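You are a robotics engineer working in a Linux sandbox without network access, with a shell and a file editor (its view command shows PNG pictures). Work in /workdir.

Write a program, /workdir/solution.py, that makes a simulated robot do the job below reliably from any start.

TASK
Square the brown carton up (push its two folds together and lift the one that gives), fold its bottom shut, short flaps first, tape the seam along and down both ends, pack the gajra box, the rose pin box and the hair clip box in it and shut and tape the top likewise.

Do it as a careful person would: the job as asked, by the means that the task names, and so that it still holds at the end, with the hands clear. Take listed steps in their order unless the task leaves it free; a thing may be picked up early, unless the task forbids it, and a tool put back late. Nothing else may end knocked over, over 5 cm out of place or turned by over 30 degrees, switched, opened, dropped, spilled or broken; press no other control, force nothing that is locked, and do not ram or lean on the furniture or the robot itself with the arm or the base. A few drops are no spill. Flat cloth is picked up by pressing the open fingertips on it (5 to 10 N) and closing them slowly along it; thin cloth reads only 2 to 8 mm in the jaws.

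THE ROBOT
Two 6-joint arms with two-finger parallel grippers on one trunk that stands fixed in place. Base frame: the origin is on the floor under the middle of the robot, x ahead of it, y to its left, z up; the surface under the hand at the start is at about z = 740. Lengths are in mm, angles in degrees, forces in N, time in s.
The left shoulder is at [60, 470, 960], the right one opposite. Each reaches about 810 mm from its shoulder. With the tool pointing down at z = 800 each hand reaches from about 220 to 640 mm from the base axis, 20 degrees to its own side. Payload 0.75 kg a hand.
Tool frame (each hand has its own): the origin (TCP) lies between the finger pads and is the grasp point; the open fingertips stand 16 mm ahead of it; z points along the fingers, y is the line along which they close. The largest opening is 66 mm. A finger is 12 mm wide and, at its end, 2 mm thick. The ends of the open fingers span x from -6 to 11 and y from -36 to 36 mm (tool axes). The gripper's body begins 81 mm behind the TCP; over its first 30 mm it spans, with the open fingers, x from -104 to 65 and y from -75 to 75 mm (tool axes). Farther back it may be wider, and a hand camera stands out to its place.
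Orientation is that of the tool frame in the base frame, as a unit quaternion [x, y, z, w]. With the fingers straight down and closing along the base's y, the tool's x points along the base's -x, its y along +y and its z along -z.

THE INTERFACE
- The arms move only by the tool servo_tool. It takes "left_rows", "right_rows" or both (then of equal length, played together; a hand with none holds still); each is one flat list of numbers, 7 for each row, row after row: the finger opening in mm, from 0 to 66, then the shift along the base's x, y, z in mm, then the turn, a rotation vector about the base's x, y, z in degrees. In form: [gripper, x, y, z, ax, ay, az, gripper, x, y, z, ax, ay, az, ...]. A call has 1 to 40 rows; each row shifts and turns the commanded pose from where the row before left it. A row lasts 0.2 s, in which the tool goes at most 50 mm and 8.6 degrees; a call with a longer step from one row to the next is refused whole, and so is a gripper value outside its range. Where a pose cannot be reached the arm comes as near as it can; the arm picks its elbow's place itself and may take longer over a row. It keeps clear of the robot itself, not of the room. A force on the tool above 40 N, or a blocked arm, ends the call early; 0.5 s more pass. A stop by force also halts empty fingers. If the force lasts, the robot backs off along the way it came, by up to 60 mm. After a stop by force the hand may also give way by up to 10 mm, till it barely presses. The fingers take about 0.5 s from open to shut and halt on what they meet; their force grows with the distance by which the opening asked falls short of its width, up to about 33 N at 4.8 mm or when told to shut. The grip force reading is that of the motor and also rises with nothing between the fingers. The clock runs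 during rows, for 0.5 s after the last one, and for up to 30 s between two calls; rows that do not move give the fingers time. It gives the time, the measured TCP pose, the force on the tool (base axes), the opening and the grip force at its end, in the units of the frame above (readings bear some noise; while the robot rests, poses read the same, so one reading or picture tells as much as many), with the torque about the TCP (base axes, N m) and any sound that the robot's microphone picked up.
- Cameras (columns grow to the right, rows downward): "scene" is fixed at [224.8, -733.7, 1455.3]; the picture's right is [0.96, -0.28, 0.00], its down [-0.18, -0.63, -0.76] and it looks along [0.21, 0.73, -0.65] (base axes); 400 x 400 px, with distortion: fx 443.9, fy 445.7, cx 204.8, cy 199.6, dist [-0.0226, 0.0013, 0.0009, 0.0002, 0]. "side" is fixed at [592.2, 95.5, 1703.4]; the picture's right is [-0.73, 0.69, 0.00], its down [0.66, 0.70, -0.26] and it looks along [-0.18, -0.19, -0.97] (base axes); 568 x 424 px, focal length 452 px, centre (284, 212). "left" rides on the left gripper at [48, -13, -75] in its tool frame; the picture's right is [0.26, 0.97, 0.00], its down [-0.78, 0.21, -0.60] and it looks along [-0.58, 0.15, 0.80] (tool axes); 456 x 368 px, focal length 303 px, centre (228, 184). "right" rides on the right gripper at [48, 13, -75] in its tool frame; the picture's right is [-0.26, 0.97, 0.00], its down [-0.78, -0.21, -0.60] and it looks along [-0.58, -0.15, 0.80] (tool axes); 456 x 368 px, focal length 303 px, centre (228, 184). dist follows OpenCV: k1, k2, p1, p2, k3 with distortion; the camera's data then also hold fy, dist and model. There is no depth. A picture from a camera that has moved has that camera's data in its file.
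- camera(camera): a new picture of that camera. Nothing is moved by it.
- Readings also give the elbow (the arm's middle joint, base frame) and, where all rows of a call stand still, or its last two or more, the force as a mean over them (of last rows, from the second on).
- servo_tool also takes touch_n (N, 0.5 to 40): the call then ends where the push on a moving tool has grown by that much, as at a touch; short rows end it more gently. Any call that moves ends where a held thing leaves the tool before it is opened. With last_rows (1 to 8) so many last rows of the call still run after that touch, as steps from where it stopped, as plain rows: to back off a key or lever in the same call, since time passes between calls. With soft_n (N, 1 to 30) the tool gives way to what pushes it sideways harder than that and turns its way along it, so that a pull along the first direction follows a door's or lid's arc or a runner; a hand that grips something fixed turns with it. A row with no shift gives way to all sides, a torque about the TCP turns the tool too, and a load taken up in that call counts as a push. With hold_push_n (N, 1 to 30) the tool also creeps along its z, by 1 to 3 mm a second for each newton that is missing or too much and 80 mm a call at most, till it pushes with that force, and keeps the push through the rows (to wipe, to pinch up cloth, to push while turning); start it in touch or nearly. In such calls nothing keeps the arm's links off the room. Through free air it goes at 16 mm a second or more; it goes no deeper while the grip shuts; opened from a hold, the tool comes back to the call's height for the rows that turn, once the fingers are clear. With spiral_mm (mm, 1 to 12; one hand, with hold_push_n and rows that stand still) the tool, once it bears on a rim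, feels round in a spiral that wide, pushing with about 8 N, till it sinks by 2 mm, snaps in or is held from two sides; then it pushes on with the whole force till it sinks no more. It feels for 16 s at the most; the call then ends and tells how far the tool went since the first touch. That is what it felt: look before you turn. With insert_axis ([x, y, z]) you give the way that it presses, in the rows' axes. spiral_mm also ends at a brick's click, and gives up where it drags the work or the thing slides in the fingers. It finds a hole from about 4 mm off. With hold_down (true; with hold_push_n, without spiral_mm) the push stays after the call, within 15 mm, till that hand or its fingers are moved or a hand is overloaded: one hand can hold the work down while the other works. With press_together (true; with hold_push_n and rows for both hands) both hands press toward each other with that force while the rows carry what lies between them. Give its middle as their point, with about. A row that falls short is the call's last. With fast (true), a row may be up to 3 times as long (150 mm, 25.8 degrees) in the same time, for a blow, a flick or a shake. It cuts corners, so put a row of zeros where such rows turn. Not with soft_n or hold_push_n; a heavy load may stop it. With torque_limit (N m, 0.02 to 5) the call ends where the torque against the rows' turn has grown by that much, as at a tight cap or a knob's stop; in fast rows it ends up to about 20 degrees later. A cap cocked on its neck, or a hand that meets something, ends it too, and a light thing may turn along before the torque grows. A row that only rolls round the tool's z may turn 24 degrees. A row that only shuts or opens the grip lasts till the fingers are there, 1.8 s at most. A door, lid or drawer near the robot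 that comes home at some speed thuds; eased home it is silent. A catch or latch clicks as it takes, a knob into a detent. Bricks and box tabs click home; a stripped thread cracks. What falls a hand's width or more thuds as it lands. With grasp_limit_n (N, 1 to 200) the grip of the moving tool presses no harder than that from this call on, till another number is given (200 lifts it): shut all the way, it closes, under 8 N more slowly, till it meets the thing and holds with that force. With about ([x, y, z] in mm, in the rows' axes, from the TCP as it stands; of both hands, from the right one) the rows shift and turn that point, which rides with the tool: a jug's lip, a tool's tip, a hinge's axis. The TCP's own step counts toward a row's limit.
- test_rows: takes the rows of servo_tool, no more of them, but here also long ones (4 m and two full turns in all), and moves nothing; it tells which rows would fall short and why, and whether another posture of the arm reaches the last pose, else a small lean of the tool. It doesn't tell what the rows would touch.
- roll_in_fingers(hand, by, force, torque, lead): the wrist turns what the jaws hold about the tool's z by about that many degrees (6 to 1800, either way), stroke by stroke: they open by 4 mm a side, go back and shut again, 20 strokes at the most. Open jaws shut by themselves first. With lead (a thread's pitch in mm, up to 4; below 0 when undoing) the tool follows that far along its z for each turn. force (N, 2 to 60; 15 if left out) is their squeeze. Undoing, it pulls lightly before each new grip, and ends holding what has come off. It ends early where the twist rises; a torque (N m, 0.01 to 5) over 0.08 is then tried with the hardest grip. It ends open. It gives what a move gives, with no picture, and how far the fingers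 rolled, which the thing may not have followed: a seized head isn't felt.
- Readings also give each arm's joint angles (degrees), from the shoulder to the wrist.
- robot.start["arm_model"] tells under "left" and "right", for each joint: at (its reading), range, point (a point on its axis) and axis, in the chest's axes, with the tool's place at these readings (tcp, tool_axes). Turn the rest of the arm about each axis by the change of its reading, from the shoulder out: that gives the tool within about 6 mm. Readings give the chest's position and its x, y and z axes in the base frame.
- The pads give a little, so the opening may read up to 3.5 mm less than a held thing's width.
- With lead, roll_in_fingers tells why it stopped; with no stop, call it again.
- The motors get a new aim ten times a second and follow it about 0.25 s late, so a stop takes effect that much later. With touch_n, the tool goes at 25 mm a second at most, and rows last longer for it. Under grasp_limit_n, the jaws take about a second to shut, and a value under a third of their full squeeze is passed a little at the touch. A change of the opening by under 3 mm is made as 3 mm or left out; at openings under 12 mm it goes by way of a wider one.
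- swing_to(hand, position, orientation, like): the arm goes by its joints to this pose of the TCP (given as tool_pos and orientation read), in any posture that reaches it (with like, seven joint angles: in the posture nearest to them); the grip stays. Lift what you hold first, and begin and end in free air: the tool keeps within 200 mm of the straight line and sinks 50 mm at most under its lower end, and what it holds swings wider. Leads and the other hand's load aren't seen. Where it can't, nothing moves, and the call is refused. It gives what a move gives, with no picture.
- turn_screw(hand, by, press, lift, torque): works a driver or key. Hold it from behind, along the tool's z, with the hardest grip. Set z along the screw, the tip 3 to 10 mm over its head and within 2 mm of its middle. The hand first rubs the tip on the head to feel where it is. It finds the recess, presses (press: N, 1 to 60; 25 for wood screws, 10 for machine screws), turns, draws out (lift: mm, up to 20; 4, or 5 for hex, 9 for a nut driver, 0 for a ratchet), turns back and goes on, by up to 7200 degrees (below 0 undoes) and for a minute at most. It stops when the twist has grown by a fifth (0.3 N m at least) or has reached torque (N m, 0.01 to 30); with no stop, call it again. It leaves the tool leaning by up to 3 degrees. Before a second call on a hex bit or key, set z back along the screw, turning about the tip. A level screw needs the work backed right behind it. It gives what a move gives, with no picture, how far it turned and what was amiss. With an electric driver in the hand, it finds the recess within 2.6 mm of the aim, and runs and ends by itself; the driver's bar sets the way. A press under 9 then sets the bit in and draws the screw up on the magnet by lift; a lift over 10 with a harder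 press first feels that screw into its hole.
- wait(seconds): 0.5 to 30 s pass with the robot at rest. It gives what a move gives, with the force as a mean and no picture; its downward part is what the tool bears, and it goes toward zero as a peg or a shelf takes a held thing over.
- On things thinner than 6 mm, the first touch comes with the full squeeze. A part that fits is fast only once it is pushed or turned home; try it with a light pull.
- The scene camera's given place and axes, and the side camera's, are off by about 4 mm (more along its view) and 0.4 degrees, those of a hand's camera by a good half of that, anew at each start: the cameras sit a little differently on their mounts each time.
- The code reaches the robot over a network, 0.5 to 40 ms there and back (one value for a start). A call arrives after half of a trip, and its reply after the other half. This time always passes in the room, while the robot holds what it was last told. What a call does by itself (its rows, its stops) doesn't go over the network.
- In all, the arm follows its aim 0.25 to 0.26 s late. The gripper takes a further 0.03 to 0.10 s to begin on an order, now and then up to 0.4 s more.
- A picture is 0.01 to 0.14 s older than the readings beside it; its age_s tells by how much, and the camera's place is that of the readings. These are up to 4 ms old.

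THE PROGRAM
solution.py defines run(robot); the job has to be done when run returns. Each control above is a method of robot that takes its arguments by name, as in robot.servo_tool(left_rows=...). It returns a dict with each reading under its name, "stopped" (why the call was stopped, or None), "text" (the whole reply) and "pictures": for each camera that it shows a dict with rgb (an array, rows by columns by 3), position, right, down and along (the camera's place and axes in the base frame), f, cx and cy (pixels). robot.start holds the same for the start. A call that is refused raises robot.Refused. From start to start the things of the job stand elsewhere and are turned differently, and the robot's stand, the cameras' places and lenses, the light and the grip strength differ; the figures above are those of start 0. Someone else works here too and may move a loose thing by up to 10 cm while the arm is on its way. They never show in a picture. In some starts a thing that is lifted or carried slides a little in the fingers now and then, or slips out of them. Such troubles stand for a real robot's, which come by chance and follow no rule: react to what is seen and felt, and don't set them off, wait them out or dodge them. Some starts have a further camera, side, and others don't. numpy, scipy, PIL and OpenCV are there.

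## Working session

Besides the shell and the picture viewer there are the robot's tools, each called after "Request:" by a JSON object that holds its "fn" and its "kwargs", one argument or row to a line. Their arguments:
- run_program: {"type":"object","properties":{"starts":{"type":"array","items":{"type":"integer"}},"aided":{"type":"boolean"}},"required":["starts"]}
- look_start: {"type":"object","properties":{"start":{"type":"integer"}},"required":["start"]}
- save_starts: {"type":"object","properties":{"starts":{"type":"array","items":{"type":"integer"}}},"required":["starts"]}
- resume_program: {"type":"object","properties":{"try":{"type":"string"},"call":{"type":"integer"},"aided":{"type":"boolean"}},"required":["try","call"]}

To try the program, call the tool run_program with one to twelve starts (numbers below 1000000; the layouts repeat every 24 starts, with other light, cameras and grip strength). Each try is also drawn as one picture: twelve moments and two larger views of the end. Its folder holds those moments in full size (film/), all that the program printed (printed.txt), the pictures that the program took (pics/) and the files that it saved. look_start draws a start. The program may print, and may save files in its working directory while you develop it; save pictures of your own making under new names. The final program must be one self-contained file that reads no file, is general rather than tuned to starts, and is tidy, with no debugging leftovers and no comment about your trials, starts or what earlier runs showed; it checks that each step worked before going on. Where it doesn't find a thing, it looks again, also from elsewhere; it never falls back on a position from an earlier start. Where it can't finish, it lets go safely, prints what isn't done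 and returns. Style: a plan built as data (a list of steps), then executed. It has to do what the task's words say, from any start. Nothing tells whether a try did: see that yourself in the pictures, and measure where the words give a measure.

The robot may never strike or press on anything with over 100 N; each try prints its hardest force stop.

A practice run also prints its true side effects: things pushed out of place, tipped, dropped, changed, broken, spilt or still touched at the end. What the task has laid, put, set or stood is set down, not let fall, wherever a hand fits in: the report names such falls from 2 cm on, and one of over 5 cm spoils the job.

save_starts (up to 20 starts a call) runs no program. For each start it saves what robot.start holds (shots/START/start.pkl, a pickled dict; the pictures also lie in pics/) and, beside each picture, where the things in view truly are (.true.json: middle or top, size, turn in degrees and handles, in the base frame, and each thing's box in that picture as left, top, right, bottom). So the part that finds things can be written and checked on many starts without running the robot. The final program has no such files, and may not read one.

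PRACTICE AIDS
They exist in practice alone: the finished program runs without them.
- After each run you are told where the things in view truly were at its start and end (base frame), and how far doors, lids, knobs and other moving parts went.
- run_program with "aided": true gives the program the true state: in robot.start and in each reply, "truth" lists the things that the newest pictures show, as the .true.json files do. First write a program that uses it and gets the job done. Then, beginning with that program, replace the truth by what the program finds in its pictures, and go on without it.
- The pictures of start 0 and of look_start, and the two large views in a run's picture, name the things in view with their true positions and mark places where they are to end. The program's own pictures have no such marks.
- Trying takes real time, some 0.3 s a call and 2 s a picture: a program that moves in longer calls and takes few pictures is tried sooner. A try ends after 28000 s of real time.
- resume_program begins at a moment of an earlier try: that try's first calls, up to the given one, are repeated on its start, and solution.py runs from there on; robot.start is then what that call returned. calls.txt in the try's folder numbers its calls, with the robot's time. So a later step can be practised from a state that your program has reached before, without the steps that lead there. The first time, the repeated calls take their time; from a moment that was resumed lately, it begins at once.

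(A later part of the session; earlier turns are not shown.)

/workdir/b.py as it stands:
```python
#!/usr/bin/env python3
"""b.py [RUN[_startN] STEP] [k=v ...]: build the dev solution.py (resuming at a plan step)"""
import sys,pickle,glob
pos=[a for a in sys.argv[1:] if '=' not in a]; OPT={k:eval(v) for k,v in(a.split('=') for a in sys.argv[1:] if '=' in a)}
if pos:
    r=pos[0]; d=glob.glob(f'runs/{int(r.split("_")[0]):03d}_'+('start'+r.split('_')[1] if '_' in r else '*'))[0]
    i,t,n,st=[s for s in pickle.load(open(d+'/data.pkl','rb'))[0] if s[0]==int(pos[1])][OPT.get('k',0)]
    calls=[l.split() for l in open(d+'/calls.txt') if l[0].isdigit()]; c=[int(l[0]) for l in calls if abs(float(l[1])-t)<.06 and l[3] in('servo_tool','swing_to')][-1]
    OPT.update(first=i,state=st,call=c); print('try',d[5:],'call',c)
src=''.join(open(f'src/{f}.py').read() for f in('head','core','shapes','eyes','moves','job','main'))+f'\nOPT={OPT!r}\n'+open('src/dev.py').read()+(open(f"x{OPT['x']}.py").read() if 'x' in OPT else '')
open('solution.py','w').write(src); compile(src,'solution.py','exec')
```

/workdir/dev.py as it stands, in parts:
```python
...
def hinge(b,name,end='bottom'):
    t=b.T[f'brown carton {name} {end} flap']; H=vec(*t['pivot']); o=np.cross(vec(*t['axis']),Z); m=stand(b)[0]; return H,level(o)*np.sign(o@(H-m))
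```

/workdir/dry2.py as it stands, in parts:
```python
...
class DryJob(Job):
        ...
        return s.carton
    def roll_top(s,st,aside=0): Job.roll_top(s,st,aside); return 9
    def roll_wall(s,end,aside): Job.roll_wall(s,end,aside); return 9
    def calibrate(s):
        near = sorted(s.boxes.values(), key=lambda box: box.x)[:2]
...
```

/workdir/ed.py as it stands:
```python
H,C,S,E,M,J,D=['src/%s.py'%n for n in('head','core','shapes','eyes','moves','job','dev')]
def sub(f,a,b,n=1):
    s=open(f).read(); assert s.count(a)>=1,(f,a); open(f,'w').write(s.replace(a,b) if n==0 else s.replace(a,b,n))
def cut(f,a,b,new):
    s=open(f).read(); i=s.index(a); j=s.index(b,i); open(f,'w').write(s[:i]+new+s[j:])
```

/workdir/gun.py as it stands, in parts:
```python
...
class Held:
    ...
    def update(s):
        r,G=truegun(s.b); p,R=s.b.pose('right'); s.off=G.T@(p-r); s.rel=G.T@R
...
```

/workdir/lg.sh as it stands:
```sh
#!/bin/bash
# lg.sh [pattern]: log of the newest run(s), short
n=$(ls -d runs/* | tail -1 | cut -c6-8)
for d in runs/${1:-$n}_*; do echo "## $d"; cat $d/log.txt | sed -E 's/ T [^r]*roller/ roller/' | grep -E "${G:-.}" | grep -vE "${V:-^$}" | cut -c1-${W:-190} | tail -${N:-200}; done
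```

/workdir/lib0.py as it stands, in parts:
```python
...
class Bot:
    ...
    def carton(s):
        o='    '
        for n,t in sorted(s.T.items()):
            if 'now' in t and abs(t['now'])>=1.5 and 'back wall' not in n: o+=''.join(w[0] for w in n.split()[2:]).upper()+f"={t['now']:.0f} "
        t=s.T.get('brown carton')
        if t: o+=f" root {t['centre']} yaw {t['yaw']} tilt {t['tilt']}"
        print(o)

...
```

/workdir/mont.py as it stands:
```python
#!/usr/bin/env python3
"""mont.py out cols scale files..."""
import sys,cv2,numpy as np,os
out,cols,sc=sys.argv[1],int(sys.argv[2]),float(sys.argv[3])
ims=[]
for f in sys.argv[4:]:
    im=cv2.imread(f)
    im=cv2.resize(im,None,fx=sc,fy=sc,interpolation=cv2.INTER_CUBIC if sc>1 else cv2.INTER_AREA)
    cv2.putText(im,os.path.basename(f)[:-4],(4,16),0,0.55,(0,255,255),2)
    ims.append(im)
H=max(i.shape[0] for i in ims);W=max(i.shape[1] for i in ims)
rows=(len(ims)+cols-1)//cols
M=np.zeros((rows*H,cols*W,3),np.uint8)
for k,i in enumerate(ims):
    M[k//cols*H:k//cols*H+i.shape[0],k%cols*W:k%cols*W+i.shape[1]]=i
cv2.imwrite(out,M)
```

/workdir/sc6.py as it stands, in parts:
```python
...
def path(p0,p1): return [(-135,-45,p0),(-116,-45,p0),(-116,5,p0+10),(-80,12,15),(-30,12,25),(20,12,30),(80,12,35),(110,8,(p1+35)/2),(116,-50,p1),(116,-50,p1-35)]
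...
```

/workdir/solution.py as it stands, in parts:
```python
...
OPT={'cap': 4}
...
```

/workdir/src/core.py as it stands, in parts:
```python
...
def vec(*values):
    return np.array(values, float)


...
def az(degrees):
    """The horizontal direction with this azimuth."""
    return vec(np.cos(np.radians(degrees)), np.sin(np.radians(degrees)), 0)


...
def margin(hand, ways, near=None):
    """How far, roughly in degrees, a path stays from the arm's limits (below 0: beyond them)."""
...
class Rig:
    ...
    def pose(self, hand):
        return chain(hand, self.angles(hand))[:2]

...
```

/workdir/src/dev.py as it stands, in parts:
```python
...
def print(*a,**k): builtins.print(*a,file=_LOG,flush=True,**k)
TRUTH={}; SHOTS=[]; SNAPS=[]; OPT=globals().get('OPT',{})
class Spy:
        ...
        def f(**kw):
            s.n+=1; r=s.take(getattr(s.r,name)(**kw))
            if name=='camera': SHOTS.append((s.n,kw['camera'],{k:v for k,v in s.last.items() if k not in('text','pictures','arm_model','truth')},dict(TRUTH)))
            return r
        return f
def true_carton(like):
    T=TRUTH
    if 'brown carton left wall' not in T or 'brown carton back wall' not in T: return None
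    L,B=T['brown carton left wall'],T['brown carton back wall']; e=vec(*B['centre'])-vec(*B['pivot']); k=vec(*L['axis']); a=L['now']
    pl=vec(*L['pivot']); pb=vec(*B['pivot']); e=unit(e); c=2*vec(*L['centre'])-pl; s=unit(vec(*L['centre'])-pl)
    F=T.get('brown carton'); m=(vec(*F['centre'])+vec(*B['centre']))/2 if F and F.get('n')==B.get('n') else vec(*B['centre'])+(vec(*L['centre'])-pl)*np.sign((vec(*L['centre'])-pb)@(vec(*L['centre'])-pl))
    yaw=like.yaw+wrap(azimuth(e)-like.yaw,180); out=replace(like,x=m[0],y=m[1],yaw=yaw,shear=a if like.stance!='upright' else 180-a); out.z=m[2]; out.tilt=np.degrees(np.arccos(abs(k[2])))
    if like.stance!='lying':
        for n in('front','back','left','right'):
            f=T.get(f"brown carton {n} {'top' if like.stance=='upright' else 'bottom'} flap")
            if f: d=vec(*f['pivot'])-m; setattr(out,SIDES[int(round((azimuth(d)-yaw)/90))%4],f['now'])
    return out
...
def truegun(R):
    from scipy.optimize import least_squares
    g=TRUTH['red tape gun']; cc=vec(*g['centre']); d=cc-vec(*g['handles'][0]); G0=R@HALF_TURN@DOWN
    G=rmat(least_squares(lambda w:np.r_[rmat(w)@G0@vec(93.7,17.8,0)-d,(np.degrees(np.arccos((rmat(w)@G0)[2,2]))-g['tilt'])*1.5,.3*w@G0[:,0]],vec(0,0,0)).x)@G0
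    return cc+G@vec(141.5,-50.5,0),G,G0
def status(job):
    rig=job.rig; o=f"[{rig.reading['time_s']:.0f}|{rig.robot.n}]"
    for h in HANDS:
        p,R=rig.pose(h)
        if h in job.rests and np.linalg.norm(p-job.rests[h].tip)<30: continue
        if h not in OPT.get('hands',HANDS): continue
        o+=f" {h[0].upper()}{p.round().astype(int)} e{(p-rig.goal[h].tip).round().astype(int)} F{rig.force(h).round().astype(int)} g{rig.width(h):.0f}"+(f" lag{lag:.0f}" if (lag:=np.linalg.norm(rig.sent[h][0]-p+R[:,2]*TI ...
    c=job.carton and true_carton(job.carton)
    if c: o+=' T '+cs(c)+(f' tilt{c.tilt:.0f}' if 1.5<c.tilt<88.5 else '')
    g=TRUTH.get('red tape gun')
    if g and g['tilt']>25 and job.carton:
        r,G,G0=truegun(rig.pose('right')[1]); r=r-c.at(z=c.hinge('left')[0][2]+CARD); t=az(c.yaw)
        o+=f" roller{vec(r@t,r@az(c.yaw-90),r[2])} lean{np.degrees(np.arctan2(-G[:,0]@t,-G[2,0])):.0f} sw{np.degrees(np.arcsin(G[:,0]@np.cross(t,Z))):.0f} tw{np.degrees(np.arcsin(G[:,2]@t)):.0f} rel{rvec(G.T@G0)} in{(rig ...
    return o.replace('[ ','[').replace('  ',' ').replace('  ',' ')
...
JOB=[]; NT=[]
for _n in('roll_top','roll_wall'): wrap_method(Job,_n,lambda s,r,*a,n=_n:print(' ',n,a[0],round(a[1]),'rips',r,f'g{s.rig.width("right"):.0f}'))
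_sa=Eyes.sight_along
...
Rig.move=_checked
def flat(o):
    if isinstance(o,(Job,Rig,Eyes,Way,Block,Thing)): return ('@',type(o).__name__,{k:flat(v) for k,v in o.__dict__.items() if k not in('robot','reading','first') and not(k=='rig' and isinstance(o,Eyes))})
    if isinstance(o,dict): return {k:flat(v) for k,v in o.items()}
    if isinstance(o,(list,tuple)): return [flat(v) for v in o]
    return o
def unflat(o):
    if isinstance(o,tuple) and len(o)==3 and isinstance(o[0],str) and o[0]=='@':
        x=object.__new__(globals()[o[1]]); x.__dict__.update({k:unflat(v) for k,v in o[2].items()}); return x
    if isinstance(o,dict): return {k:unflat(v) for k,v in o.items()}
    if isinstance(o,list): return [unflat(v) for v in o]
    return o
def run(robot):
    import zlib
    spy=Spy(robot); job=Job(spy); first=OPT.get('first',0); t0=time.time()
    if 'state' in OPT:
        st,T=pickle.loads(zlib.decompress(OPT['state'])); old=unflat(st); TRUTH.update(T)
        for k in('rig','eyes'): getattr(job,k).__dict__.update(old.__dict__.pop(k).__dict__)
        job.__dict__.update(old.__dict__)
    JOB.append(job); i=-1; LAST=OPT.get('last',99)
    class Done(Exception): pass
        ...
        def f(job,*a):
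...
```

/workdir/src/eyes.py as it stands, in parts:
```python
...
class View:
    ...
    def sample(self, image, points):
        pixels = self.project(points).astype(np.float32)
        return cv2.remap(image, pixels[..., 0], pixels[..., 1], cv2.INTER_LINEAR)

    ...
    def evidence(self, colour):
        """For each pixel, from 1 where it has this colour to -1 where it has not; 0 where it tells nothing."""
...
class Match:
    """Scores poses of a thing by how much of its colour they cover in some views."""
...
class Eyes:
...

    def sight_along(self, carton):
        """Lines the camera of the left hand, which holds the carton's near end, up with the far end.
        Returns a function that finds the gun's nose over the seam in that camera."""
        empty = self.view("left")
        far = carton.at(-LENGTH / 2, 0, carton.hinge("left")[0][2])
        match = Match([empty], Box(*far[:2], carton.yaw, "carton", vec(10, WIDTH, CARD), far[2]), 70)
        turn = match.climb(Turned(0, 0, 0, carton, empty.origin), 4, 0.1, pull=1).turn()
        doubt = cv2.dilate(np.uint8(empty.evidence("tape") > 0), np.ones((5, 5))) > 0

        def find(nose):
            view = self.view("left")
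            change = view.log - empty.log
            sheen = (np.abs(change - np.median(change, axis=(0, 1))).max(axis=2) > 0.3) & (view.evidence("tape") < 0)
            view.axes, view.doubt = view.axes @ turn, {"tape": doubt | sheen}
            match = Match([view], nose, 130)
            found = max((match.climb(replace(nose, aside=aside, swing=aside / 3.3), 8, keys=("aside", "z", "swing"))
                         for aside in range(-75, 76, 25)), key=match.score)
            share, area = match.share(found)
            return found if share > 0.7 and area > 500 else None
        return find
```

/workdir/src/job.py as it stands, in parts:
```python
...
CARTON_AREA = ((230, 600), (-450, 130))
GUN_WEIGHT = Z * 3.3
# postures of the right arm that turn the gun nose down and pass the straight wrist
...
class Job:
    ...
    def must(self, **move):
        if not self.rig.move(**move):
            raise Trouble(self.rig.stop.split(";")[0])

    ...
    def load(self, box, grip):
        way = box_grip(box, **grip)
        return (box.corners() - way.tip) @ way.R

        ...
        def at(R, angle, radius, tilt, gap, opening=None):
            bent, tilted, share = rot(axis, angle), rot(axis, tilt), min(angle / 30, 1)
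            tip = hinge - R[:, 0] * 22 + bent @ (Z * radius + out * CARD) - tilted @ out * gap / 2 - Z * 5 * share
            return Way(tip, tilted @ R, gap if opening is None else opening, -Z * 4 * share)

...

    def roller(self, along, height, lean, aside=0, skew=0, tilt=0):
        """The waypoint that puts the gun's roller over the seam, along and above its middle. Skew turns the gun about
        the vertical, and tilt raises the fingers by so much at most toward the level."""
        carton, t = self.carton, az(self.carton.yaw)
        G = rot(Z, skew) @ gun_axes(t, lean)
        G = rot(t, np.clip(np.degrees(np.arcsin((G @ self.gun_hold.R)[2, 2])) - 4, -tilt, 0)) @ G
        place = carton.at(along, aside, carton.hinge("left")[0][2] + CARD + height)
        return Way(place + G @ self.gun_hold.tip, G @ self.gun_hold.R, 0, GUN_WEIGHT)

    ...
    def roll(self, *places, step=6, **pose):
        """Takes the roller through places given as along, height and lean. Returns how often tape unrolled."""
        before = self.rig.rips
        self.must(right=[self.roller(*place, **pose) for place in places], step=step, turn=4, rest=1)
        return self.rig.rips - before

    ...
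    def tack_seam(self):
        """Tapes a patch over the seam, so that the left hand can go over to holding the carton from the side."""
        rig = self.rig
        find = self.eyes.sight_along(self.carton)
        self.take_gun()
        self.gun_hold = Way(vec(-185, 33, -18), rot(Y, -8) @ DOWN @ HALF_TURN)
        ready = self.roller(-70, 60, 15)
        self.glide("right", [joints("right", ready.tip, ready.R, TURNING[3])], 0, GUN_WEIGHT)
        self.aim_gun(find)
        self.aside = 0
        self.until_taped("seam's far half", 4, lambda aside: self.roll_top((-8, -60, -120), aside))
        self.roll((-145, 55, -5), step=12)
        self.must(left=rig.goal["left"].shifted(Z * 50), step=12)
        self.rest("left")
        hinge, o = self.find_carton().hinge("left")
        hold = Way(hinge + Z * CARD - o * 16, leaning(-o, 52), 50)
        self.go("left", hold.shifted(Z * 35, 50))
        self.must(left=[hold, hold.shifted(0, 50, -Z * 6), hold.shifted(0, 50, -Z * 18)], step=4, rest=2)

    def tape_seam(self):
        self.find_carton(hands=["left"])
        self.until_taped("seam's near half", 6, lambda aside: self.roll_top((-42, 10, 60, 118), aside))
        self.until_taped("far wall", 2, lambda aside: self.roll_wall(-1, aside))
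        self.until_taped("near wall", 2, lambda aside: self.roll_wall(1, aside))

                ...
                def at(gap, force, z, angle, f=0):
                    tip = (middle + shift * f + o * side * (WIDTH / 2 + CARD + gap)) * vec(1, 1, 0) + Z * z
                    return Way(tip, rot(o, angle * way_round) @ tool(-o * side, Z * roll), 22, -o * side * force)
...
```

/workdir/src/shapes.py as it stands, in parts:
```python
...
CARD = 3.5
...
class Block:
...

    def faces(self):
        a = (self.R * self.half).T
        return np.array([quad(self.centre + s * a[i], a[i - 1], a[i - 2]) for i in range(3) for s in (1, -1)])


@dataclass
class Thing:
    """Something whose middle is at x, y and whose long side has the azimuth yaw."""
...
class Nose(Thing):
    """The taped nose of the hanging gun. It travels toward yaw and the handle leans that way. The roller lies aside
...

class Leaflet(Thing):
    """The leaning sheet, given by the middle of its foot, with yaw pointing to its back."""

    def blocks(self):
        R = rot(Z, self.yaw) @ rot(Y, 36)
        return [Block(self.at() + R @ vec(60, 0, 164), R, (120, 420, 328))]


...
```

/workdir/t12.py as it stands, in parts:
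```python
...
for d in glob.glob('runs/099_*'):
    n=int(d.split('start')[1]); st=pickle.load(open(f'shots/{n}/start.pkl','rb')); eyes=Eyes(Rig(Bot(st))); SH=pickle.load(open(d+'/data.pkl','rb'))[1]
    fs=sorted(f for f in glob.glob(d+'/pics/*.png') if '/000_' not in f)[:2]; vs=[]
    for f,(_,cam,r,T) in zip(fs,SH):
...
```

View /tmp/a.png

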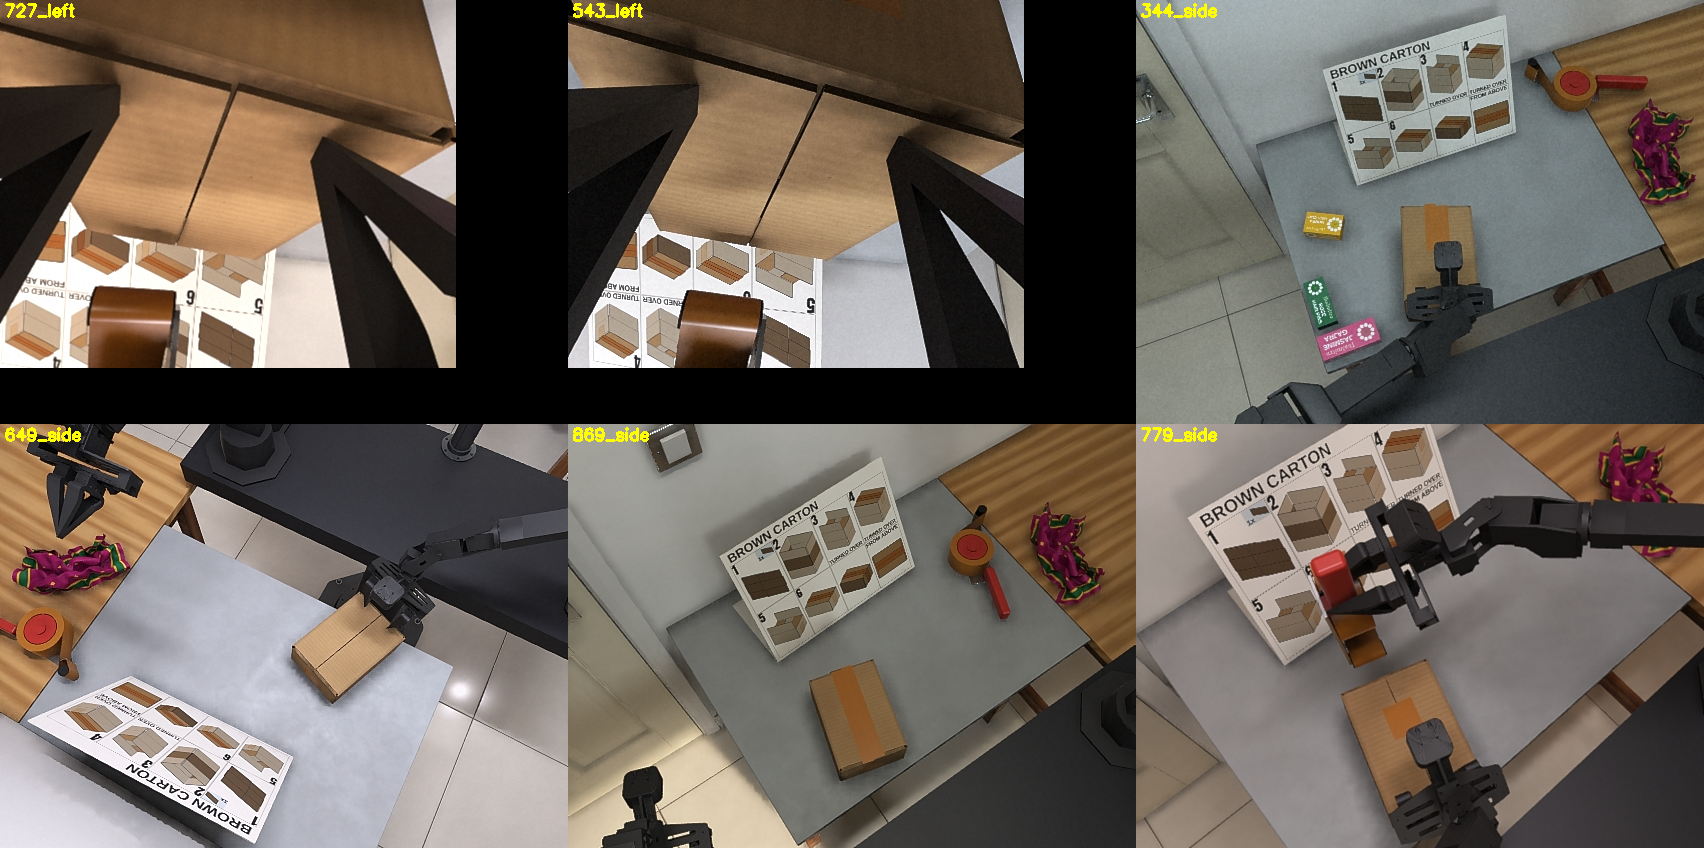

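```bash
cd /workdir && cat > x5.py <<'EOF'
def probe(self,part,least,stroke):
    OPT['verbose']=2; pose=dict(aside=0,skew=0,tilt=0)
    self.roll((-8,45,12),step=14,**pose)
    for h in (4,-3,-10,-17,-24,-31): self.roll((-8,h,12),**pose)
    for a in range(-18,-110,-10): self.roll((a,-31,12),**pose)
    self.roll((-108,45,12),**pose)
    raise RuntimeError('x')
Job.until_taped=probe
EOF
./b.py 102_10 11 last=11 plain=1 x=5 hands="['right']"
```

```text
try 102_start10 call 193
```

Request:
{"fn": "resume_program", "kwargs": {
  "try": "102_start10",
  "call": 193,
  "aided": true
}}

```text
start 10: the program ran to its end; ended at 594 s after 59 calls; force stops 0; side effects: carton back bottom is still touched; carton front bottom is still touched; tape gun is still touched; picture: runs/103_start10/film.png
truly, at the start (base frame, mm): brown carton middle [443.0, -66.0, 742.0], turned -90.0 degrees; gajra box middle [342.0, 102.0, 758.0], turned -2.0 degrees; brown carton inside top [403.0, -66.0, 813.0], turned -90.0 degrees; rose pin box middle [405.0, 202.0, 755.0], turned 43.0 degrees; hair clip box middle [633.0, 141.0, 757.0], turned 63.0 degrees; brown carton left bottom flap middle [366.0, -36.0, 748.0], turned to 0.0 degrees (shut 90.0, open 0.0); brown carton front bottom flap middle [362.0, -66.0, 742.0], turned to 0.0 degrees (shut 90.0, open 0.0); brown carton back bottom flap middle [362.0, -206.0, 751.0], turned to 0.0 degrees (shut 90.0, open 0.0); brown carton left wall middle [443.0, -36.0, 748.0], turned to 2.0 degrees (shut 90.0, open 0.0); brown carton back wall middle [443.0, -206.0, 751.0], turned to 178.0 degrees (shut 90.0, open 0.0); brown carton right bottom flap middle [366.0, -236.0, 744.0], turned to -0.0 degrees (shut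 90.0, open 0.0); brown carton right wall middle [443.0, -236.0, 744.0], turned to 2.0 degrees (shut 90.0, open 0.0); brown carton left top flap middle [520.0, -36.0, 748.0], turned to 0.0 degrees (shut 90.0, open 0.0); brown carton front top flap middle [524.0, -66.0, 742.0], turned to 0.0 degrees (shut 90.0, open 0.0); brown carton back top flap middle [524.0, -206.0, 751.0], turned to 0.0 degrees (shut 90.0, open 0.0); brown carton right top flap middle [520.0, -236.0, 744.0], turned to -0.0 degrees (shut 90.0, open 0.0)
truly, at the end (base frame, mm): brown carton middle [339.0, -93.0, 856.0], turned -18.0 degrees; gajra box middle [297.0, 206.0, 758.0], turned 90.0 degrees; brown carton inside top [361.0, -24.0, 896.0], turned -18.0 degrees; rose pin box middle [396.0, 240.0, 755.0], turned -180.0 degrees; hair clip box middle [567.0, 178.0, 757.0], turned 63.0 degrees; brown carton left bottom flap middle [299.0, -6.0, 898.0], turned to 90.3 degrees (shut 90.0, open 0.0); brown carton left wall middle [266.0, 6.0, 856.0], turned to 87.8 degrees (shut 90.0, open 0.0); red tape gun middle [484.0, -62.0, 1096.0], turned 6.0 degrees; brown carton front bottom flap middle [350.0, -59.0, 902.0], turned to 90.1 degrees (shut 90.0, open 0.0); brown carton back bottom flap middle [376.0, 9.0, 902.0], turned to 90.4 degrees (shut 90.0, open 0.0); brown carton back wall middle [387.0, 43.0, 856.0], turned to 92.2 degrees (shut 90.0, open 0.0); brown carton left top flap middle [266.0, 6.0, 779.0], turned to -0.0 degrees (shut 90.0, open 0.0); brown carton right bottom flap middle [426.0, -44.0, 898.0], turned to 90.0 degrees (shut 90.0, open 0.0); brown carton front top flap middle [339.0, -93.0, 775.0], turned to -0.6 degrees (shut 90.0, open 0.0); brown carton right wall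 middle [460.0, -56.0, 856.0], turned to 87.8 degrees (shut 90.0, open 0.0); brown carton right top flap middle [460.0, -56.0, 779.0], turned to -0.0 degrees (shut 90.0, open 0.0)
truly, parts that move: brown carton left bottom flap turns from 90 (shut) to 0 (open) degrees: 0 at the start, -0.1 to 136.7 on the way, 90.3 at the end; brown carton front bottom flap turns from 90 (shut) to 0 (open) degrees: 0 at the start, -0.7 to 90.4 on the way, 90.1 at the end; brown carton back bottom flap turns from 90 (shut) to 0 (open) degrees: 0 at the start, -0.1 to 90.4 on the way, 90.4 at the end; brown carton left wall turns from 90 (shut) to 0 (open) degrees: 2 at the start, 2 to 135 on the way, 87.8 at the end; brown carton back wall turns from 90 (shut) to 0 (open) degrees: 178 at the start, 45 to 178 on the way, 92.2 at the end; brown carton right bottom flap turns from 90 (shut) to 0 (open) degrees: -0 at the start, -0 to 134.1 on the way, 90 at the end; brown carton right wall turns from 90 (shut) to 0 (open) degrees: 2 at the start, 2 to 135 on the way, 87.8 at the end; brown carton left top flap turns from 90 (shut) to 0 (open) degrees: 0 at the start, 0 to 0 on the way, -0 at the end
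```

```bash
cd /workdir; ./lg.sh | sed -E 's/\.([ ]|\])/\1/g; s/^ +\[[0-9]+\|[0-9]+\]//' | cut -c1-200
```

```text
## runs/103_start10
== 11 tack_seam  [532|195] T 363,-26,161 sh88 f90,90,90,90
  moved? Gun share 0.74 area 5037 d 0
  nose -33,5 sw-11 363,-26,162 sh88 f90,90,90,90 roller[-61 33 49] lean14 sw11 tw-6 rel[ 1 -19 -0] in[-179 36 -21]
  nose 2,-4 sw2 363,-26,162 sh88 f90,90,90,90 roller[-63 -1 27] lean14 sw1 tw-3 rel[ 1 -19 0] in[-178 37 -21]
 R[367 -10 1133] e[-2 -1 1] F[3 3 -4] g22 lag27 roller[1 -2 44] lean11 sw1 tw-1 rel[-1 -19 1] in[-180 36 -21]
 R[367 -10 1099] e[-2 0 8] F[0 0 0] g22 roller[-1 1 11] lean12 sw3 tw-3 rel[-0 -19 1] in[-179 36 -21]
   HEARD rip
 R[367 -9 1099] e[-2 0 15] F[0 1 4] g22 roller[-1 1 11] lean12 sw3 tw-3 rel[-0 -18 1] in[-179 36 -22]
 R[366 -9 1099] e[-3 0 22] F[0 1 7] g22 roller[-1 1 11] lean12 sw2 tw-2 rel[-1 -18 1] in[-179 36 -21]
 R[367 -8 1099] e[-3 1 29] F[0 2 10] g22 roller[-1 -1 11] lean12 sw2 tw-3 rel[ 1 -16 1] in[-179 37 -21]
 R[366 -8 1099] e[-3 1 36] F[1 1 13] g22 roller[-1 -1 11] lean12 sw2 tw-3 rel[ 1 -16 1] in[-179 36 -22]
 R[366 -7 1099] e[-3 2 43] F[0 2 15] g22 lag26 roller[-3 0 11] lean13 sw2 tw-3 rel[-0 -14 0] in[-179 36 -21]
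 R[372 -7 1098] e[-7 5 42] F[-2 -1 16] g22 roller[-5 -2 10] lean12 sw1 tw-3 rel[ 0 -14 1] in[-179 36 -22]
 R[382 -10 1098] e[-6 5 41] F[-2 0 12] g22 roller[-5 -1 11] lean8 sw0 tw-2 rel[-0 -13 4] in[-179 36 -21]
 R[394 -14 1096] e[-4 3 40] F[-2 1 11] g23 roller[-7 -2 10] lean5 sw-0 tw-0 rel[-1 -13 7] in[-178 36 -21]
 R[404 -18 1094] e[-3 2 38] F[-3 0 11] g24 roller[-8 -2 11] lean2 sw-0 tw-0 rel[-1 -14 9] in[-177 36 -21]
 R[414 -21 1092] e[-3 2 36] F[-2 0 10] g25 roller[-6 -4 11] lean-2 sw-1 tw-1 rel[ 0 -13 13] in[-177 37 -20]
 R[422 -22 1089] e[-5 3 33] F[-2 0 9] g26 roller[-7 -2 11] lean-4 sw-1 tw-0 rel[ 0 -13 15] in[-176 36 -20]
 R[432 -24 1087] e[-5 5 31] F[-3 0 8] g26 roller[-12 -3 11] lean-6 sw-2 tw0 rel[-0 -12 17] in[-176 36 -21]
   HEARD rip
 R[441 -28 1087] e[-5 3 31] F[-3 0 7] g26 roller[-20 -4 12] lean-6 sw-2 tw1 rel[-0 -12 17] in[-176 36 -20]
   HEARD rip
 R[451 -31 1087] e[-5 3 31] F[-2 -1 7] g26 roller[-31 -7 12] lean-6 sw-3 tw0 rel[ 0 -12 17] in[-176 36 -20]
 R[461 -34 1086] e[-4 3 30] F[-4 0 7] g26 roller[-41 -6 12] lean-6 sw-3 tw0 rel[ 0 -12 17] in[-176 37 -20]
 R[470 -41 1130] e[4 -4 -2] F[0 0 -6] g22 lag44 roller[-100 13 43] lean10 sw4 tw-3 rel[ 0 -22 2] in[-177 37 -19]
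!! FAILED RuntimeError('x') ['run:2041', 'execute:1880', 'f:2029', 'tack_seam:1676', 'probe:2056']
[594|252] R[470 -41 1130] e[4 -4 -2] F[0 0 -6] g22 lag44 roller[-100 13 43] lean10 sw4 tw-3 rel[ 0 -22 2] in[-177 37 -19]
real 185s
```

```bash
cd /workdir
cat > e41.py <<'EOF'
from ed import *
cut(E,"    def sight_along(","            match = Match([view], nose, 130)",'''    def sight_along(self, carton):
        """Finds the dark line of the seam in the camera of the left hand, which holds the carton's near end.
        Returns a function that finds the gun's nose in that camera, measured from the seam."""
        empty = self.view("left")
        grey = empty.log.mean(axis=2)
        dark = np.clip(cv2.blur(grey, (15, 15)) - grey, -0.1, 0.3) * empty.clear.max()
        asides = np.array(list(product(np.arange(-20, 20.1, 0.5), repeat=2)))
        ends = vec(carton.at(95, 0, carton.top()), carton.at(-70, 0, carton.top())) + asides[..., None] * az(carton.yaw + 90)
        score = empty.sample(dark, np.linspace(ends[:, 0], ends[:, 1], 60, axis=1)).mean(axis=1)
        far = asides[np.argmax(score - np.abs(asides).sum(axis=1) / 1000), 1]
        doubt = cv2.dilate(np.uint8(empty.evidence("tape") > 0), np.ones((5, 5))) > 0

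        def find(nose):
            view = self.view("left")
            change = view.log - empty.log
            sheen = (np.abs(change - np.median(change, axis=(0, 1))).max(axis=2) > 0.3) & (view.evidence("tape") < 0)
            view.origin, view.doubt = view.origin - az(carton.yaw + 90) * far, {"tape": doubt | sheen}
''')
sub(E," * empty.clear.max()","")
cut(S,"@dataclass\nclass Turned","class Leaflet","")
sub(S,"    def faces(self):\n        k, faces",'''    def top(self):
        """The height of the shut long flaps."""
        return self.hinge("left")[0][2] + CARD

    def faces(self):
        k, faces''')
sub(J,'carton.hinge("left")[0][2] + CARD + height','carton.top() + height',0)
EOF
python3 e41.py; cat > off.py <<'EOF'
"""offline replay of a run's pictures: jobs(run,step) yields (job, feed)"""
import pickle,sys,glob,json,zlib,os,builtins
from PIL import Image
exec(''.join(open(f'/workdir/src/{f}.py').read() for f in('head','core','shapes','eyes','moves','job','main')))
_d=open('/workdir/src/dev.py').read(); TRUTH={}
exec(_d[_d.index('def true_carton'):_d.index('def status')]); exec(_d[_d.index('def flat'):_d.index('def run(')])
np.set_printoptions(precision=0,suppress=True,linewidth=200)
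class Feed:
    Refused=KeyError
    def __init__(s,d):
        s.SN,s.SH=pickle.load(open(d+'/data.pkl','rb')); fs=sorted((f for f in glob.glob(d+'/pics/*.png')),key=lambda f:int(os.path.basename(f).split('_')[0]))
        cams=[c for _,c,_,_ in s.SH]; names=[f.split('_')[-1][:-4] for f in fs]
        k=[i for i in range(len(fs)) if names[i:i+len(cams)]==cams][-1]; s.fs=fs[k:k+len(cams)]; s.i=0
    def seek(s,n): s.i=[i for i,x in enumerate(s.SH) if x[0]>n][0]
    def camera(s,camera):
        while s.SH[s.i][1]!=camera: s.i+=1
        s.n,_,r,T=s.SH[s.i]; f=s.file=s.fs[s.i]; s.i+=1; s.job.rig.reading=r; TRUTH.clear(); TRUTH.update(T)
        p=json.load(open(f[:-3]+'json')); p['rgb']=np.array(Image.open(f).convert('RGB')); return {'pictures':{camera:p}}
def jobs(run,*steps):
    for d in sorted(glob.glob(f'/workdir/runs/{run}*'),key=lambda d:(d.split('_start')[0],int(d.split('start')[1]))):
        feed=Feed(d)
        for j,(i,t,n,st) in enumerate(feed.SN):
            if i in steps:
                job=unflat(pickle.loads(zlib.decompress(st))[0]); job.eyes.rig=job.rig; job.rig.robot=feed; feed.job=job
                feed.end=feed.SN[j+1][2] if j+1<len(feed.SN) else 1e9
                try: feed.seek(n)
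                except IndexError: continue
                yield f"{d.split('/')[-1].replace('start','')}/{i}",job,feed
EOF
cat > t14.py <<'EOF'
from off import *
for run in sys.argv[1:]:
  for tag,job,feed in jobs(run,11,27):
    c=job.carton; o=tag
    try:
        find=job.eyes.sight_along(c)
        for h in(45,32):
            n=find(Nose(*c.at(-70)[:2],c.yaw,c.top()+h,15))
            if feed.n>feed.end: break
            T=true_carton(c); r=truegun(job.rig.pose('right')[1])[0]-T.at(z=T.top())
            o+=f' ({n.aside-r@az(T.yaw+90):.0f},{n.z-c.top()-r[2]:.0f})' if n else ' None'
    except IndexError: pass
    print(o,end='; ')
EOF
python3 t14.py 102 099
```

```text
102_6/11 (2,-1) (2,-1); 102_6/27 (-0,0) (-3,-0); 102_7/11 (2,1) (3,1); 102_7/27 (-2,1) (-4,1); 102_9/11 (1,1) (1,2); 102_9/27 (-1,1) (3,-8); 102_9/27 (-2,2) (1,-0); 102_9/27 (-3,2) (-1,1); 102_10/11 (-1,1) (-0,1); 102_10/11; 102_10/11; 102_11/11 (-0,2) (1,3); 102_11/11 (-0,2) (2,4); 102_11/27 (-3,2) (-2,1); 102_11/27 (-22,1) (-23,1); 102_15/11 (3,1) (0,1); 102_15/27 (-2,1) (-3,1); 102_17/11 (1,0) (2,-0); 102_17/27; 102_17/27 (-2,-0) (-3,-1); 102_17/27; 099_0/11 (2,0) (2,-0); 099_0/27 (-2,0) (-2,1); 099_0/27 (-24,0) (-23,0); 099_0/27 (-20,0) (-19,0); 099_0/27 (-22,0) (-22,1); 099_4/11 (2,-1) (0,0); 099_4/27 (-3,1) (-3,1); 099_4/27 (-3,1) (-4,1); 099_4/27 (-5,0) (-3,0); 099_4/27 (-3,1) (-2,-0); 099_4/27 (-25,-1) (-24,0); 099_6/11 (0,-0) (0,1); 099_9/11 (-4,-0) (3,1); 
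```

```bash
cd /workdir && cat > e42.py <<'EOF'
from ed import *
sub(E,'''        grey = empty.log.mean(axis=2)
        dark = np.clip(cv2.blur(grey, (15, 15)) - grey, -0.1, 0.3)
''','''        dark = np.clip(cv2.morphologyEx(empty.log.mean(axis=2), cv2.MORPH_BLACKHAT, np.ones((11, 11))), 0.04, 0.3)
''')
sub(E,"np.abs(asides).sum(axis=1) / 1000","np.abs(asides).sum(axis=1) / 400")
EOF
python3 e42.py; python3 t14.py 102 099 | tr ';' '\n' | grep -E "\(-?([5-9]|[0-9][0-9]),|None|11/27|_0/27" | tr '\n' ';'; echo; grep -n -E "^==|!!|STOP" runs/102_start14/log.txt | tail -8 | cut -c1-170; grep -h "table" runs/102_start{6,14}/log.txt | cut -c60-200 | sed -n '2p;4p'; ./b.py 102_14 5 last=5 plain=1 verbose=2 "cam='right'"
```

```text
 102_11/27 (-3,2) (-2,1); 102_11/27 (-2,1) (-3,1); 099_0/27 (-2,0) (-2,1); 099_0/27 (-4,0) (-3,0); 099_0/27 (-0,0) (1,0); 099_0/27 (-2,0) (-1,1); 099_4/27 (-5,-1) (-3,0);
17:   STOPPED stopped in row 33 (right hand): the arm was blocked; the commanded pose is now the measured one
18:!! TROUBLE ['squeeze_open:1327', 'must:954']
21:== 2 find_stance  [310|134] T 410,-175,-81 sh2
22:== 3 clear_table  [310|136] T 410,-175,-81 sh2
23:== 4 slide_flat  [310|138] T 410,-175,-81 sh2
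24:== 5 squeeze_open  [334|147] T 401,-162,-84 sh2
25:!! TROUBLE ['squeeze_open:1336']
27:!! FAILED RuntimeError('the carton did not open') ['run:2041', 'execute:1880', 'f:2034']
402,-123,-60 sh2 [ 1.4  0.2 -0.2 -2.9 -0.5  0.8] [-2.   0.2  0.   4.1  1.3 -2.4]

try 102_start14 call 70
```

```bash
cd /workdir && cat > e43.py <<'EOF'
from ed import *
cut(J,"    def roll_top(","    def roll_wall(",'''    def roll_top(self, first, last, aside):
        """Sets the roller down on the seam and draws it along, keeping up the pressure. The handle leans the way it
        goes, so that the drag does not twist the gun. The touch also tells how far the gun has slid in the fingers."""
        def comfort(pose):
            ways = [self.roller(along, height, lean, **pose) for along in (first, last) for height in (45, -10)]
            return min(margin("right", ways, self.rig.q["right"]), 5) - pose["skew"] / 12 - pose["tilt"] / 3

        lean = 12 + 11 * np.sign(last)
        pose = max((dict(aside=aside, skew=skew, tilt=tilt) for skew in (0, 6, 12) for tilt in (0, 4, 8, 12)), key=comfort)
        self.roll((first, 45, 12), step=14, **pose)
        height, rips, touches = 4, 0, []
        for along in np.linspace(first, last, 1 + abs(last - first) // 25):
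            for attempt in range(8 if abs(along) < 85 else 1):
                moving = along != first
                rips += self.roll((along, height, lean if moving else 12), drag=2 * np.sign(last) * moving, **pose)
                lag = self.rig.lag("right")[2]
                touch, height = height + lag, max(height - np.clip(20 - lag, -4, 8), -40)
                if lag > 17:
                    break
            touches.append(touch)
        self.roll((last, 45, lean), step=10, **pose)
        self.gun_hold.tip[0] -= np.median(touches) - ROLLER
        return rips

''')
sub(J,"aside=0, skew=0, tilt=0):","aside=0, skew=0, tilt=0, drag=0):")
sub(J,"G @ self.gun_hold.R, 0, GUN_WEIGHT)","G @ self.gun_hold.R, 0, GUN_WEIGHT + t * drag)")
sub(J,"GUN_WEIGHT = Z * 3.3","GUN_WEIGHT, ROLLER = Z * 3.3, 12.0")
sub(J,"self.roll_top((-8, -60, -120), aside)","self.roll_top(-8, -110, aside)")
sub(J,"self.roll_top((-42, 10, 60, 118), aside)","self.roll_top(-42, 110, aside)")
sub(D,"lambda s,r,*a,n=_n:print(' ',n,a[0],round(a[1])","lambda s,r,*a,n=_n:print(' ',n,a[0],round(a[-1])")
sub('dry2.py',"def roll_top(s,st,aside=0): Job.roll_top(s,st,aside); return 9","def roll_top(s,*a): t=s.gun_hold.tip.copy(); lag=s.rig.lag; s.rig.lag=lambda h:Z*20; Job.roll_top(s,*a); s.rig.lag=lag; s.gun_hold.tip=t; return 9")
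sub('dry2.py',"def roll_wall(s,end,aside): Job.roll_wall(s,end,aside); return 9","def roll_wall(s,end,aside): Job.roll_wall(s,end,aside); return 9\n    def must(s,**k): s.rig.rips+=1; Job.must(s,**k)")
EOF
python3 e43.py; ./b.py 102_14 5 last=5 plain=1 verbose=2 "cam='right'"
```

```text
try 102_start14 call 70
```

Request:
{"fn": "resume_program", "kwargs": {
  "try": "102_start14",
  "call": 70,
  "aided": true
}}

```text
start 14: the program ran to its end; ended at 237 s after 33 calls; force stops 0; side effects: none; picture: runs/104_start14/film.png
truly, at the start (base frame, mm): brown carton middle [397.0, -129.0, 742.0], turned -90.0 degrees; gajra box middle [297.0, 59.0, 758.0], turned 108.0 degrees; brown carton inside top [358.0, -129.0, 813.0], turned -90.0 degrees; rose pin box middle [520.0, 185.0, 755.0], turned 10.0 degrees; hair clip box middle [429.0, 52.0, 757.0], turned -49.0 degrees; brown carton left bottom flap middle [320.0, -99.0, 748.0], turned to 0.0 degrees (shut 90.0, open 0.0); brown carton front bottom flap middle [316.0, -129.0, 742.0], turned to 0.0 degrees (shut 90.0, open 0.0); brown carton left wall middle [397.0, -99.0, 748.0], turned to 2.0 degrees (shut 90.0, open 0.0); brown carton back bottom flap middle [315.0, -269.0, 751.0], turned to 0.0 degrees (shut 90.0, open 0.0); brown carton back wall middle [396.0, -269.0, 751.0], turned to 178.0 degrees (shut 90.0, open 0.0); brown carton right bottom flap middle [319.0, -299.0, 744.0], turned to -0.0 degrees (shut 90.0, open 0.0); brown carton left top flap middle [475.0, -100.0, 748.0], turned to 0.0 degrees (shut 90.0, open 0.0); brown carton right wall middle [396.0, -300.0, 744.0], turned to 2.0 degrees (shut 90.0, open 0.0); brown carton front top flap middle [478.0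, -130.0, 742.0], turned to 0.0 degrees (shut 90.0, open 0.0); brown carton back top flap middle [478.0, -270.0, 751.0], turned to 0.0 degrees (shut 90.0, open 0.0); carton leaflet middle [630.0, -96.0, 873.0], turned -85.0 degrees
truly, at the end (base frame, mm): brown carton middle [388.0, -87.0, 742.0], turned -83.0 degrees; gajra box middle [270.0, 190.0, 758.0], turned -180.0 degrees; brown carton inside top [349.0, -92.0, 813.0], turned -83.0 degrees; rose pin box middle [520.0, 185.0, 755.0], turned 10.0 degrees; hair clip box middle [400.0, 192.0, 757.0], turned 0.0 degrees; red tape gun middle [416.0, -469.0, 769.0], turned 14.0 degrees; brown carton right bottom flap middle [329.0, -243.0, 794.0], turned to -0.0 degrees (shut 90.0, open 0.0); brown carton back bottom flap middle [318.0, -190.0, 849.0], turned to 0.0 degrees (shut 90.0, open 0.0); brown carton right wall middle [405.0, -234.0, 794.0], turned to 47.7 degrees (shut 90.0, open 0.0); brown carton back wall middle [399.0, -180.0, 849.0], turned to 132.3 degrees (shut 90.0, open 0.0); silk kerchief middle [413.0, -691.0, 765.0], its own corners [[305.0, -710.0, 804.0], [325.0, -595.0, 740.0], [553.0, -729.0, 741.0], [463.0, -815.0, 776.0]], 27% lying open; brown carton right top flap middle [482.0, -225.0, 794.0], turned to -0.0 degrees (shut 90.0, open 0.0); brown carton back top flap middle [480.0, -171.0, 849.0], turned to -0.0 degrees (shut 90.0, open 0.0)
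truly, parts that move: brown carton left bottom flap turns from 90 (shut) to 0 (open) degrees: 0 at the start, 0 to 0.3 on the way, 0.3 at the end; brown carton front bottom flap turns from 90 (shut) to 0 (open) degrees: 0 at the start, 0 to 0.3 on the way, 0.3 at the end; brown carton left wall turns from 90 (shut) to 0 (open) degrees: 2 at the start, 2 to 98.2 on the way, 47.7 at the end; brown carton back bottom flap turns from 90 (shut) to 0 (open) degrees: 0 at the start, 0 to 0 on the way, 0 at the end; brown carton back wall turns from 90 (shut) to 0 (open) degrees: 178 at the start, 81.8 to 178 on the way, 132.3 at the end; brown carton right bottom flap turns from 90 (shut) to 0 (open) degrees: -0 at the start, -0 to -0 on the way, -0 at the end; brown carton left top flap turns from 90 (shut) to 0 (open) degrees: 0 at the start, 0 to 0 on the way, -0 at the end; brown carton right wall turns from 90 (shut) to 0 (open) degrees: 2 at the start, 2 to 98.2 on the way, 47.7 at the end
```

```bash
cd /workdir; ./lg.sh | sed -E 's/\.([ ]|\])/\1/g; s/^ +\[[0-9]+\|[0-9]+\]//' | cut -c1-200; python3 mont.py /tmp/a.png 3 0.9 $(ls runs/104_start14/pics/*_right.png | tail -7 | head -6)
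```

```text
## runs/104_start14
== 5 squeeze_open  [186|72] T 398,-160,-83 sh2
 L[372 21 743] e[0 -2 0] F[-1 1 1] g0 R[414 -323 747] e[-3 -1 -1] F[1 0 0] g60 T 398,-161,-83 sh2
 L[377 10 741] e[3 4 -2] F[-2 4 4] g0 R[413 -322 753] e[-4 -1 -1] F[0 0 -2] g60 T 398,-161,-83 sh2
 L[377 10 741] e[3 4 -2] F[-2 5 4] g0 R[414 -318 755] e[-2 -1 0] F[0 -1 -2] g60 T 398,-161,-83 sh2
 L[377 10 741] e[3 4 -2] F[-1 4 3] g0 R[415 -314 756] e[-1 -1 1] F[0 0 0] g60 T 398,-161,-83 sh2
 L[377 10 741] e[3 4 -2] F[-2 4 4] g0 R[416 -311 756] e[1 0 3] F[-2 -1 0] g60 T 398,-161,-83 sh2
 L[376 7 742] e[2 1 -1] F[-1 10 2] g0 R[416 -302 755] e[2 -1 4] F[-1 -11 3] g62 lag28 T 398,-161,-82 sh2
 L[376 8 741] e[2 1 -2] F[-2 14 0] g0 lag31 R[415 -301 760] e[1 0 1] F[ 3 -15 0] g62 lag40 T 397,-160,-83 sh2
 L[375 7 741] e[1 1 -2] F[-1 19 0] g0 lag43 R[416 -299 769] e[2 0 1] F[ 2 -20 -1] g63 lag51 T 397,-160,-83 sh8
 L[380 14 741] e[6 8 -2] F[-1 10 2] g0 R[401 -150 888] e[ 8 -12 3] F[-3 -12 7] g61 lag36 T 392,-86,-83 sh98
 L[380 14 741] e[6 8 -2] F[-2 10 2] g0 R[401 -150 888] e[ 8 -12 3] F[-3 -13 7] g61 lag36 T 392,-86,-83 sh98
 L[366 57 801] e[-1 1 -2] F[2 -3 -2] g0 R[409 -258 951] e[0 1 1] F[0 0 -2] g60 T 393,-132,-83 sh48
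== PAUSE [237|103] T 394,-134,-83 sh48
real 84s
```

View /tmp/a.png

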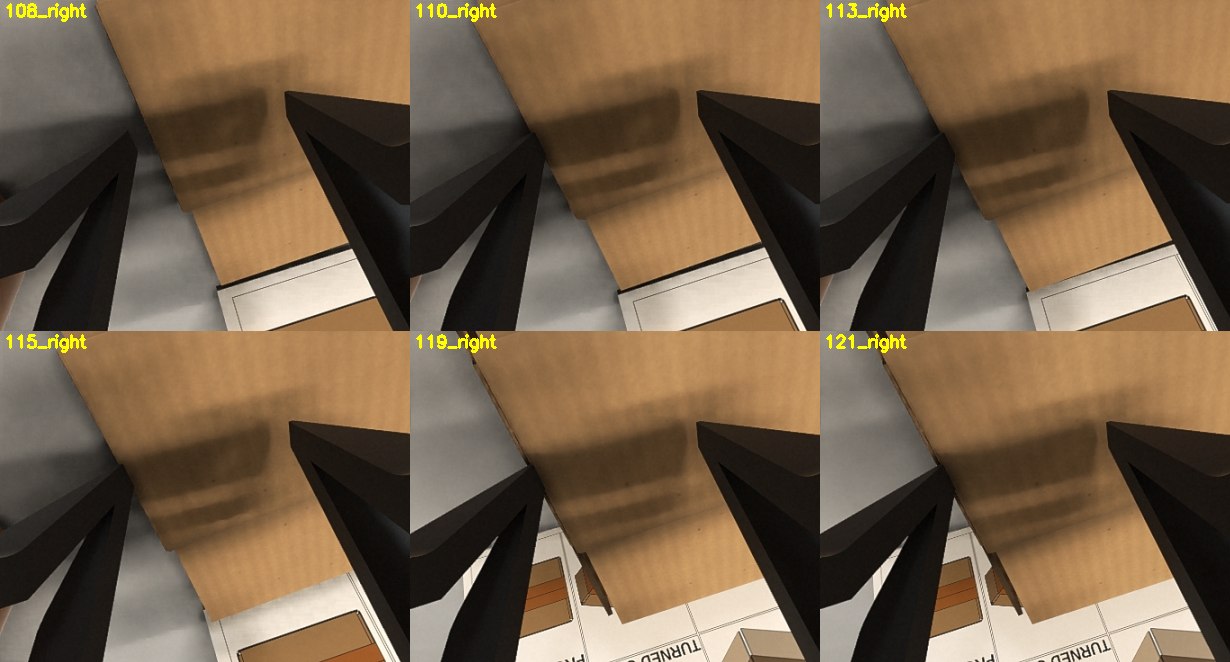

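```bash
cd /workdir && cat > x6.py <<'EOF'
_must=Job.must
def must(s,**k):
    w=k.get('right'); w=w[-1] if isinstance(w,list) else w
    if w is not None and 'left' in k and np.linalg.norm(w.push)>5.5: OPT['verbose']=2
    _must(s,**k)
Job.must=must
EOF
./b.py 102_6 5 last=5 plain=1 verbose=1 x=6 "cam='right'"
```

```text
try 102_start6 call 73
```

Request:
{"fn": "resume_program", "kwargs": {
  "try": "102_start6",
  "call": 73,
  "aided": true
}}

```text
start 6: the program ran to its end; ended at 249 s after 28 calls; force stops 0; side effects: none; picture: runs/105_start6/film.png
truly, at the start (base frame, mm): gajra box middle [390.0, 175.0, 758.0], turned 152.0 degrees; brown carton inside top [332.0, -82.0, 813.0], turned -60.0 degrees; rose pin box middle [699.0, 173.0, 755.0], turned -49.0 degrees; hair clip box middle [523.0, 91.0, 757.0], turned 48.0 degrees; brown carton left bottom flap middle [284.0, -75.0, 748.0], turned to 0.0 degrees (shut 90.0, open 0.0); brown carton front bottom flap middle [296.0, -103.0, 742.0], turned to 0.0 degrees (shut 90.0, open 0.0); brown carton left wall middle [351.0, -36.0, 748.0], turned to 2.0 degrees (shut 90.0, open 0.0); brown carton back bottom flap middle [366.0, -224.0, 751.0], turned to 0.0 degrees (shut 90.0, open 0.0); brown carton back wall middle [437.0, -183.0, 751.0], turned to 178.0 degrees (shut 90.0, open 0.0); brown carton left top flap middle [418.0, 3.0, 748.0], turned to 0.0 degrees (shut 90.0, open 0.0); brown carton front top flap middle [436.0, -21.0, 742.0], turned to 0.0 degrees (shut 90.0, open 0.0); brown carton right bottom flap middle [385.0, -248.0, 744.0], turned to -0.0 degrees (shut 90.0, open 0.0); brown carton right wall middle [452.0, -209.0, 744.0], turned to 2.0 degrees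 (shut 90.0, open 0.0); brown carton back top flap middle [507.0, -142.0, 751.0], turned to 0.0 degrees (shut 90.0, open 0.0); brown carton right top flap middle [519.0, -170.0, 744.0], turned to -0.0 degrees (shut 90.0, open 0.0); red tape gun middle [441.0, -393.0, 769.0], turned -1.0 degrees
truly, at the end (base frame, mm): brown carton middle [412.0, -41.0, 742.0], turned -83.0 degrees; gajra box middle [322.0, 240.0, 758.0], turned -179.0 degrees; brown carton inside top [372.0, -46.0, 813.0], turned -83.0 degrees; rose pin box middle [699.0, 173.0, 755.0], turned -49.0 degrees; hair clip box middle [440.0, 243.0, 757.0], turned 0.0 degrees; silk kerchief middle [463.0, -641.0, 765.0], its own corners [[355.0, -660.0, 804.0], [375.0, -545.0, 740.0], [603.0, -679.0, 741.0], [513.0, -765.0, 776.0]], 27% lying open; red tape gun middle [441.0, -395.0, 769.0], turned -2.0 degrees
truly, parts that move: brown carton left bottom flap turns from 90 (shut) to 0 (open) degrees: 0 at the start, 0 to 0 on the way, 0 at the end; brown carton front bottom flap turns from 90 (shut) to 0 (open) degrees: 0 at the start, 0 to 0.2 on the way, 0.2 at the end; brown carton left wall turns from 90 (shut) to 0 (open) degrees: 2 at the start, 2 to 99.9 on the way, 48.6 at the end; brown carton back bottom flap turns from 90 (shut) to 0 (open) degrees: 0 at the start, 0 to 0 on the way, 0 at the end; brown carton back wall turns from 90 (shut) to 0 (open) degrees: 178 at the start, 80.1 to 178 on the way, 131.4 at the end; brown carton left top flap turns from 90 (shut) to 0 (open) degrees: 0 at the start, 0 to 0 on the way, 0 at the end; brown carton front top flap turns from 90 (shut) to 0 (open) degrees: 0 at the start, 0 to 0.2 on the way, 0.2 at the end; brown carton right bottom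 flap turns from 90 (shut) to 0 (open) degrees: -0 at the start, -0 to -0 on the way, -0 at the end
```

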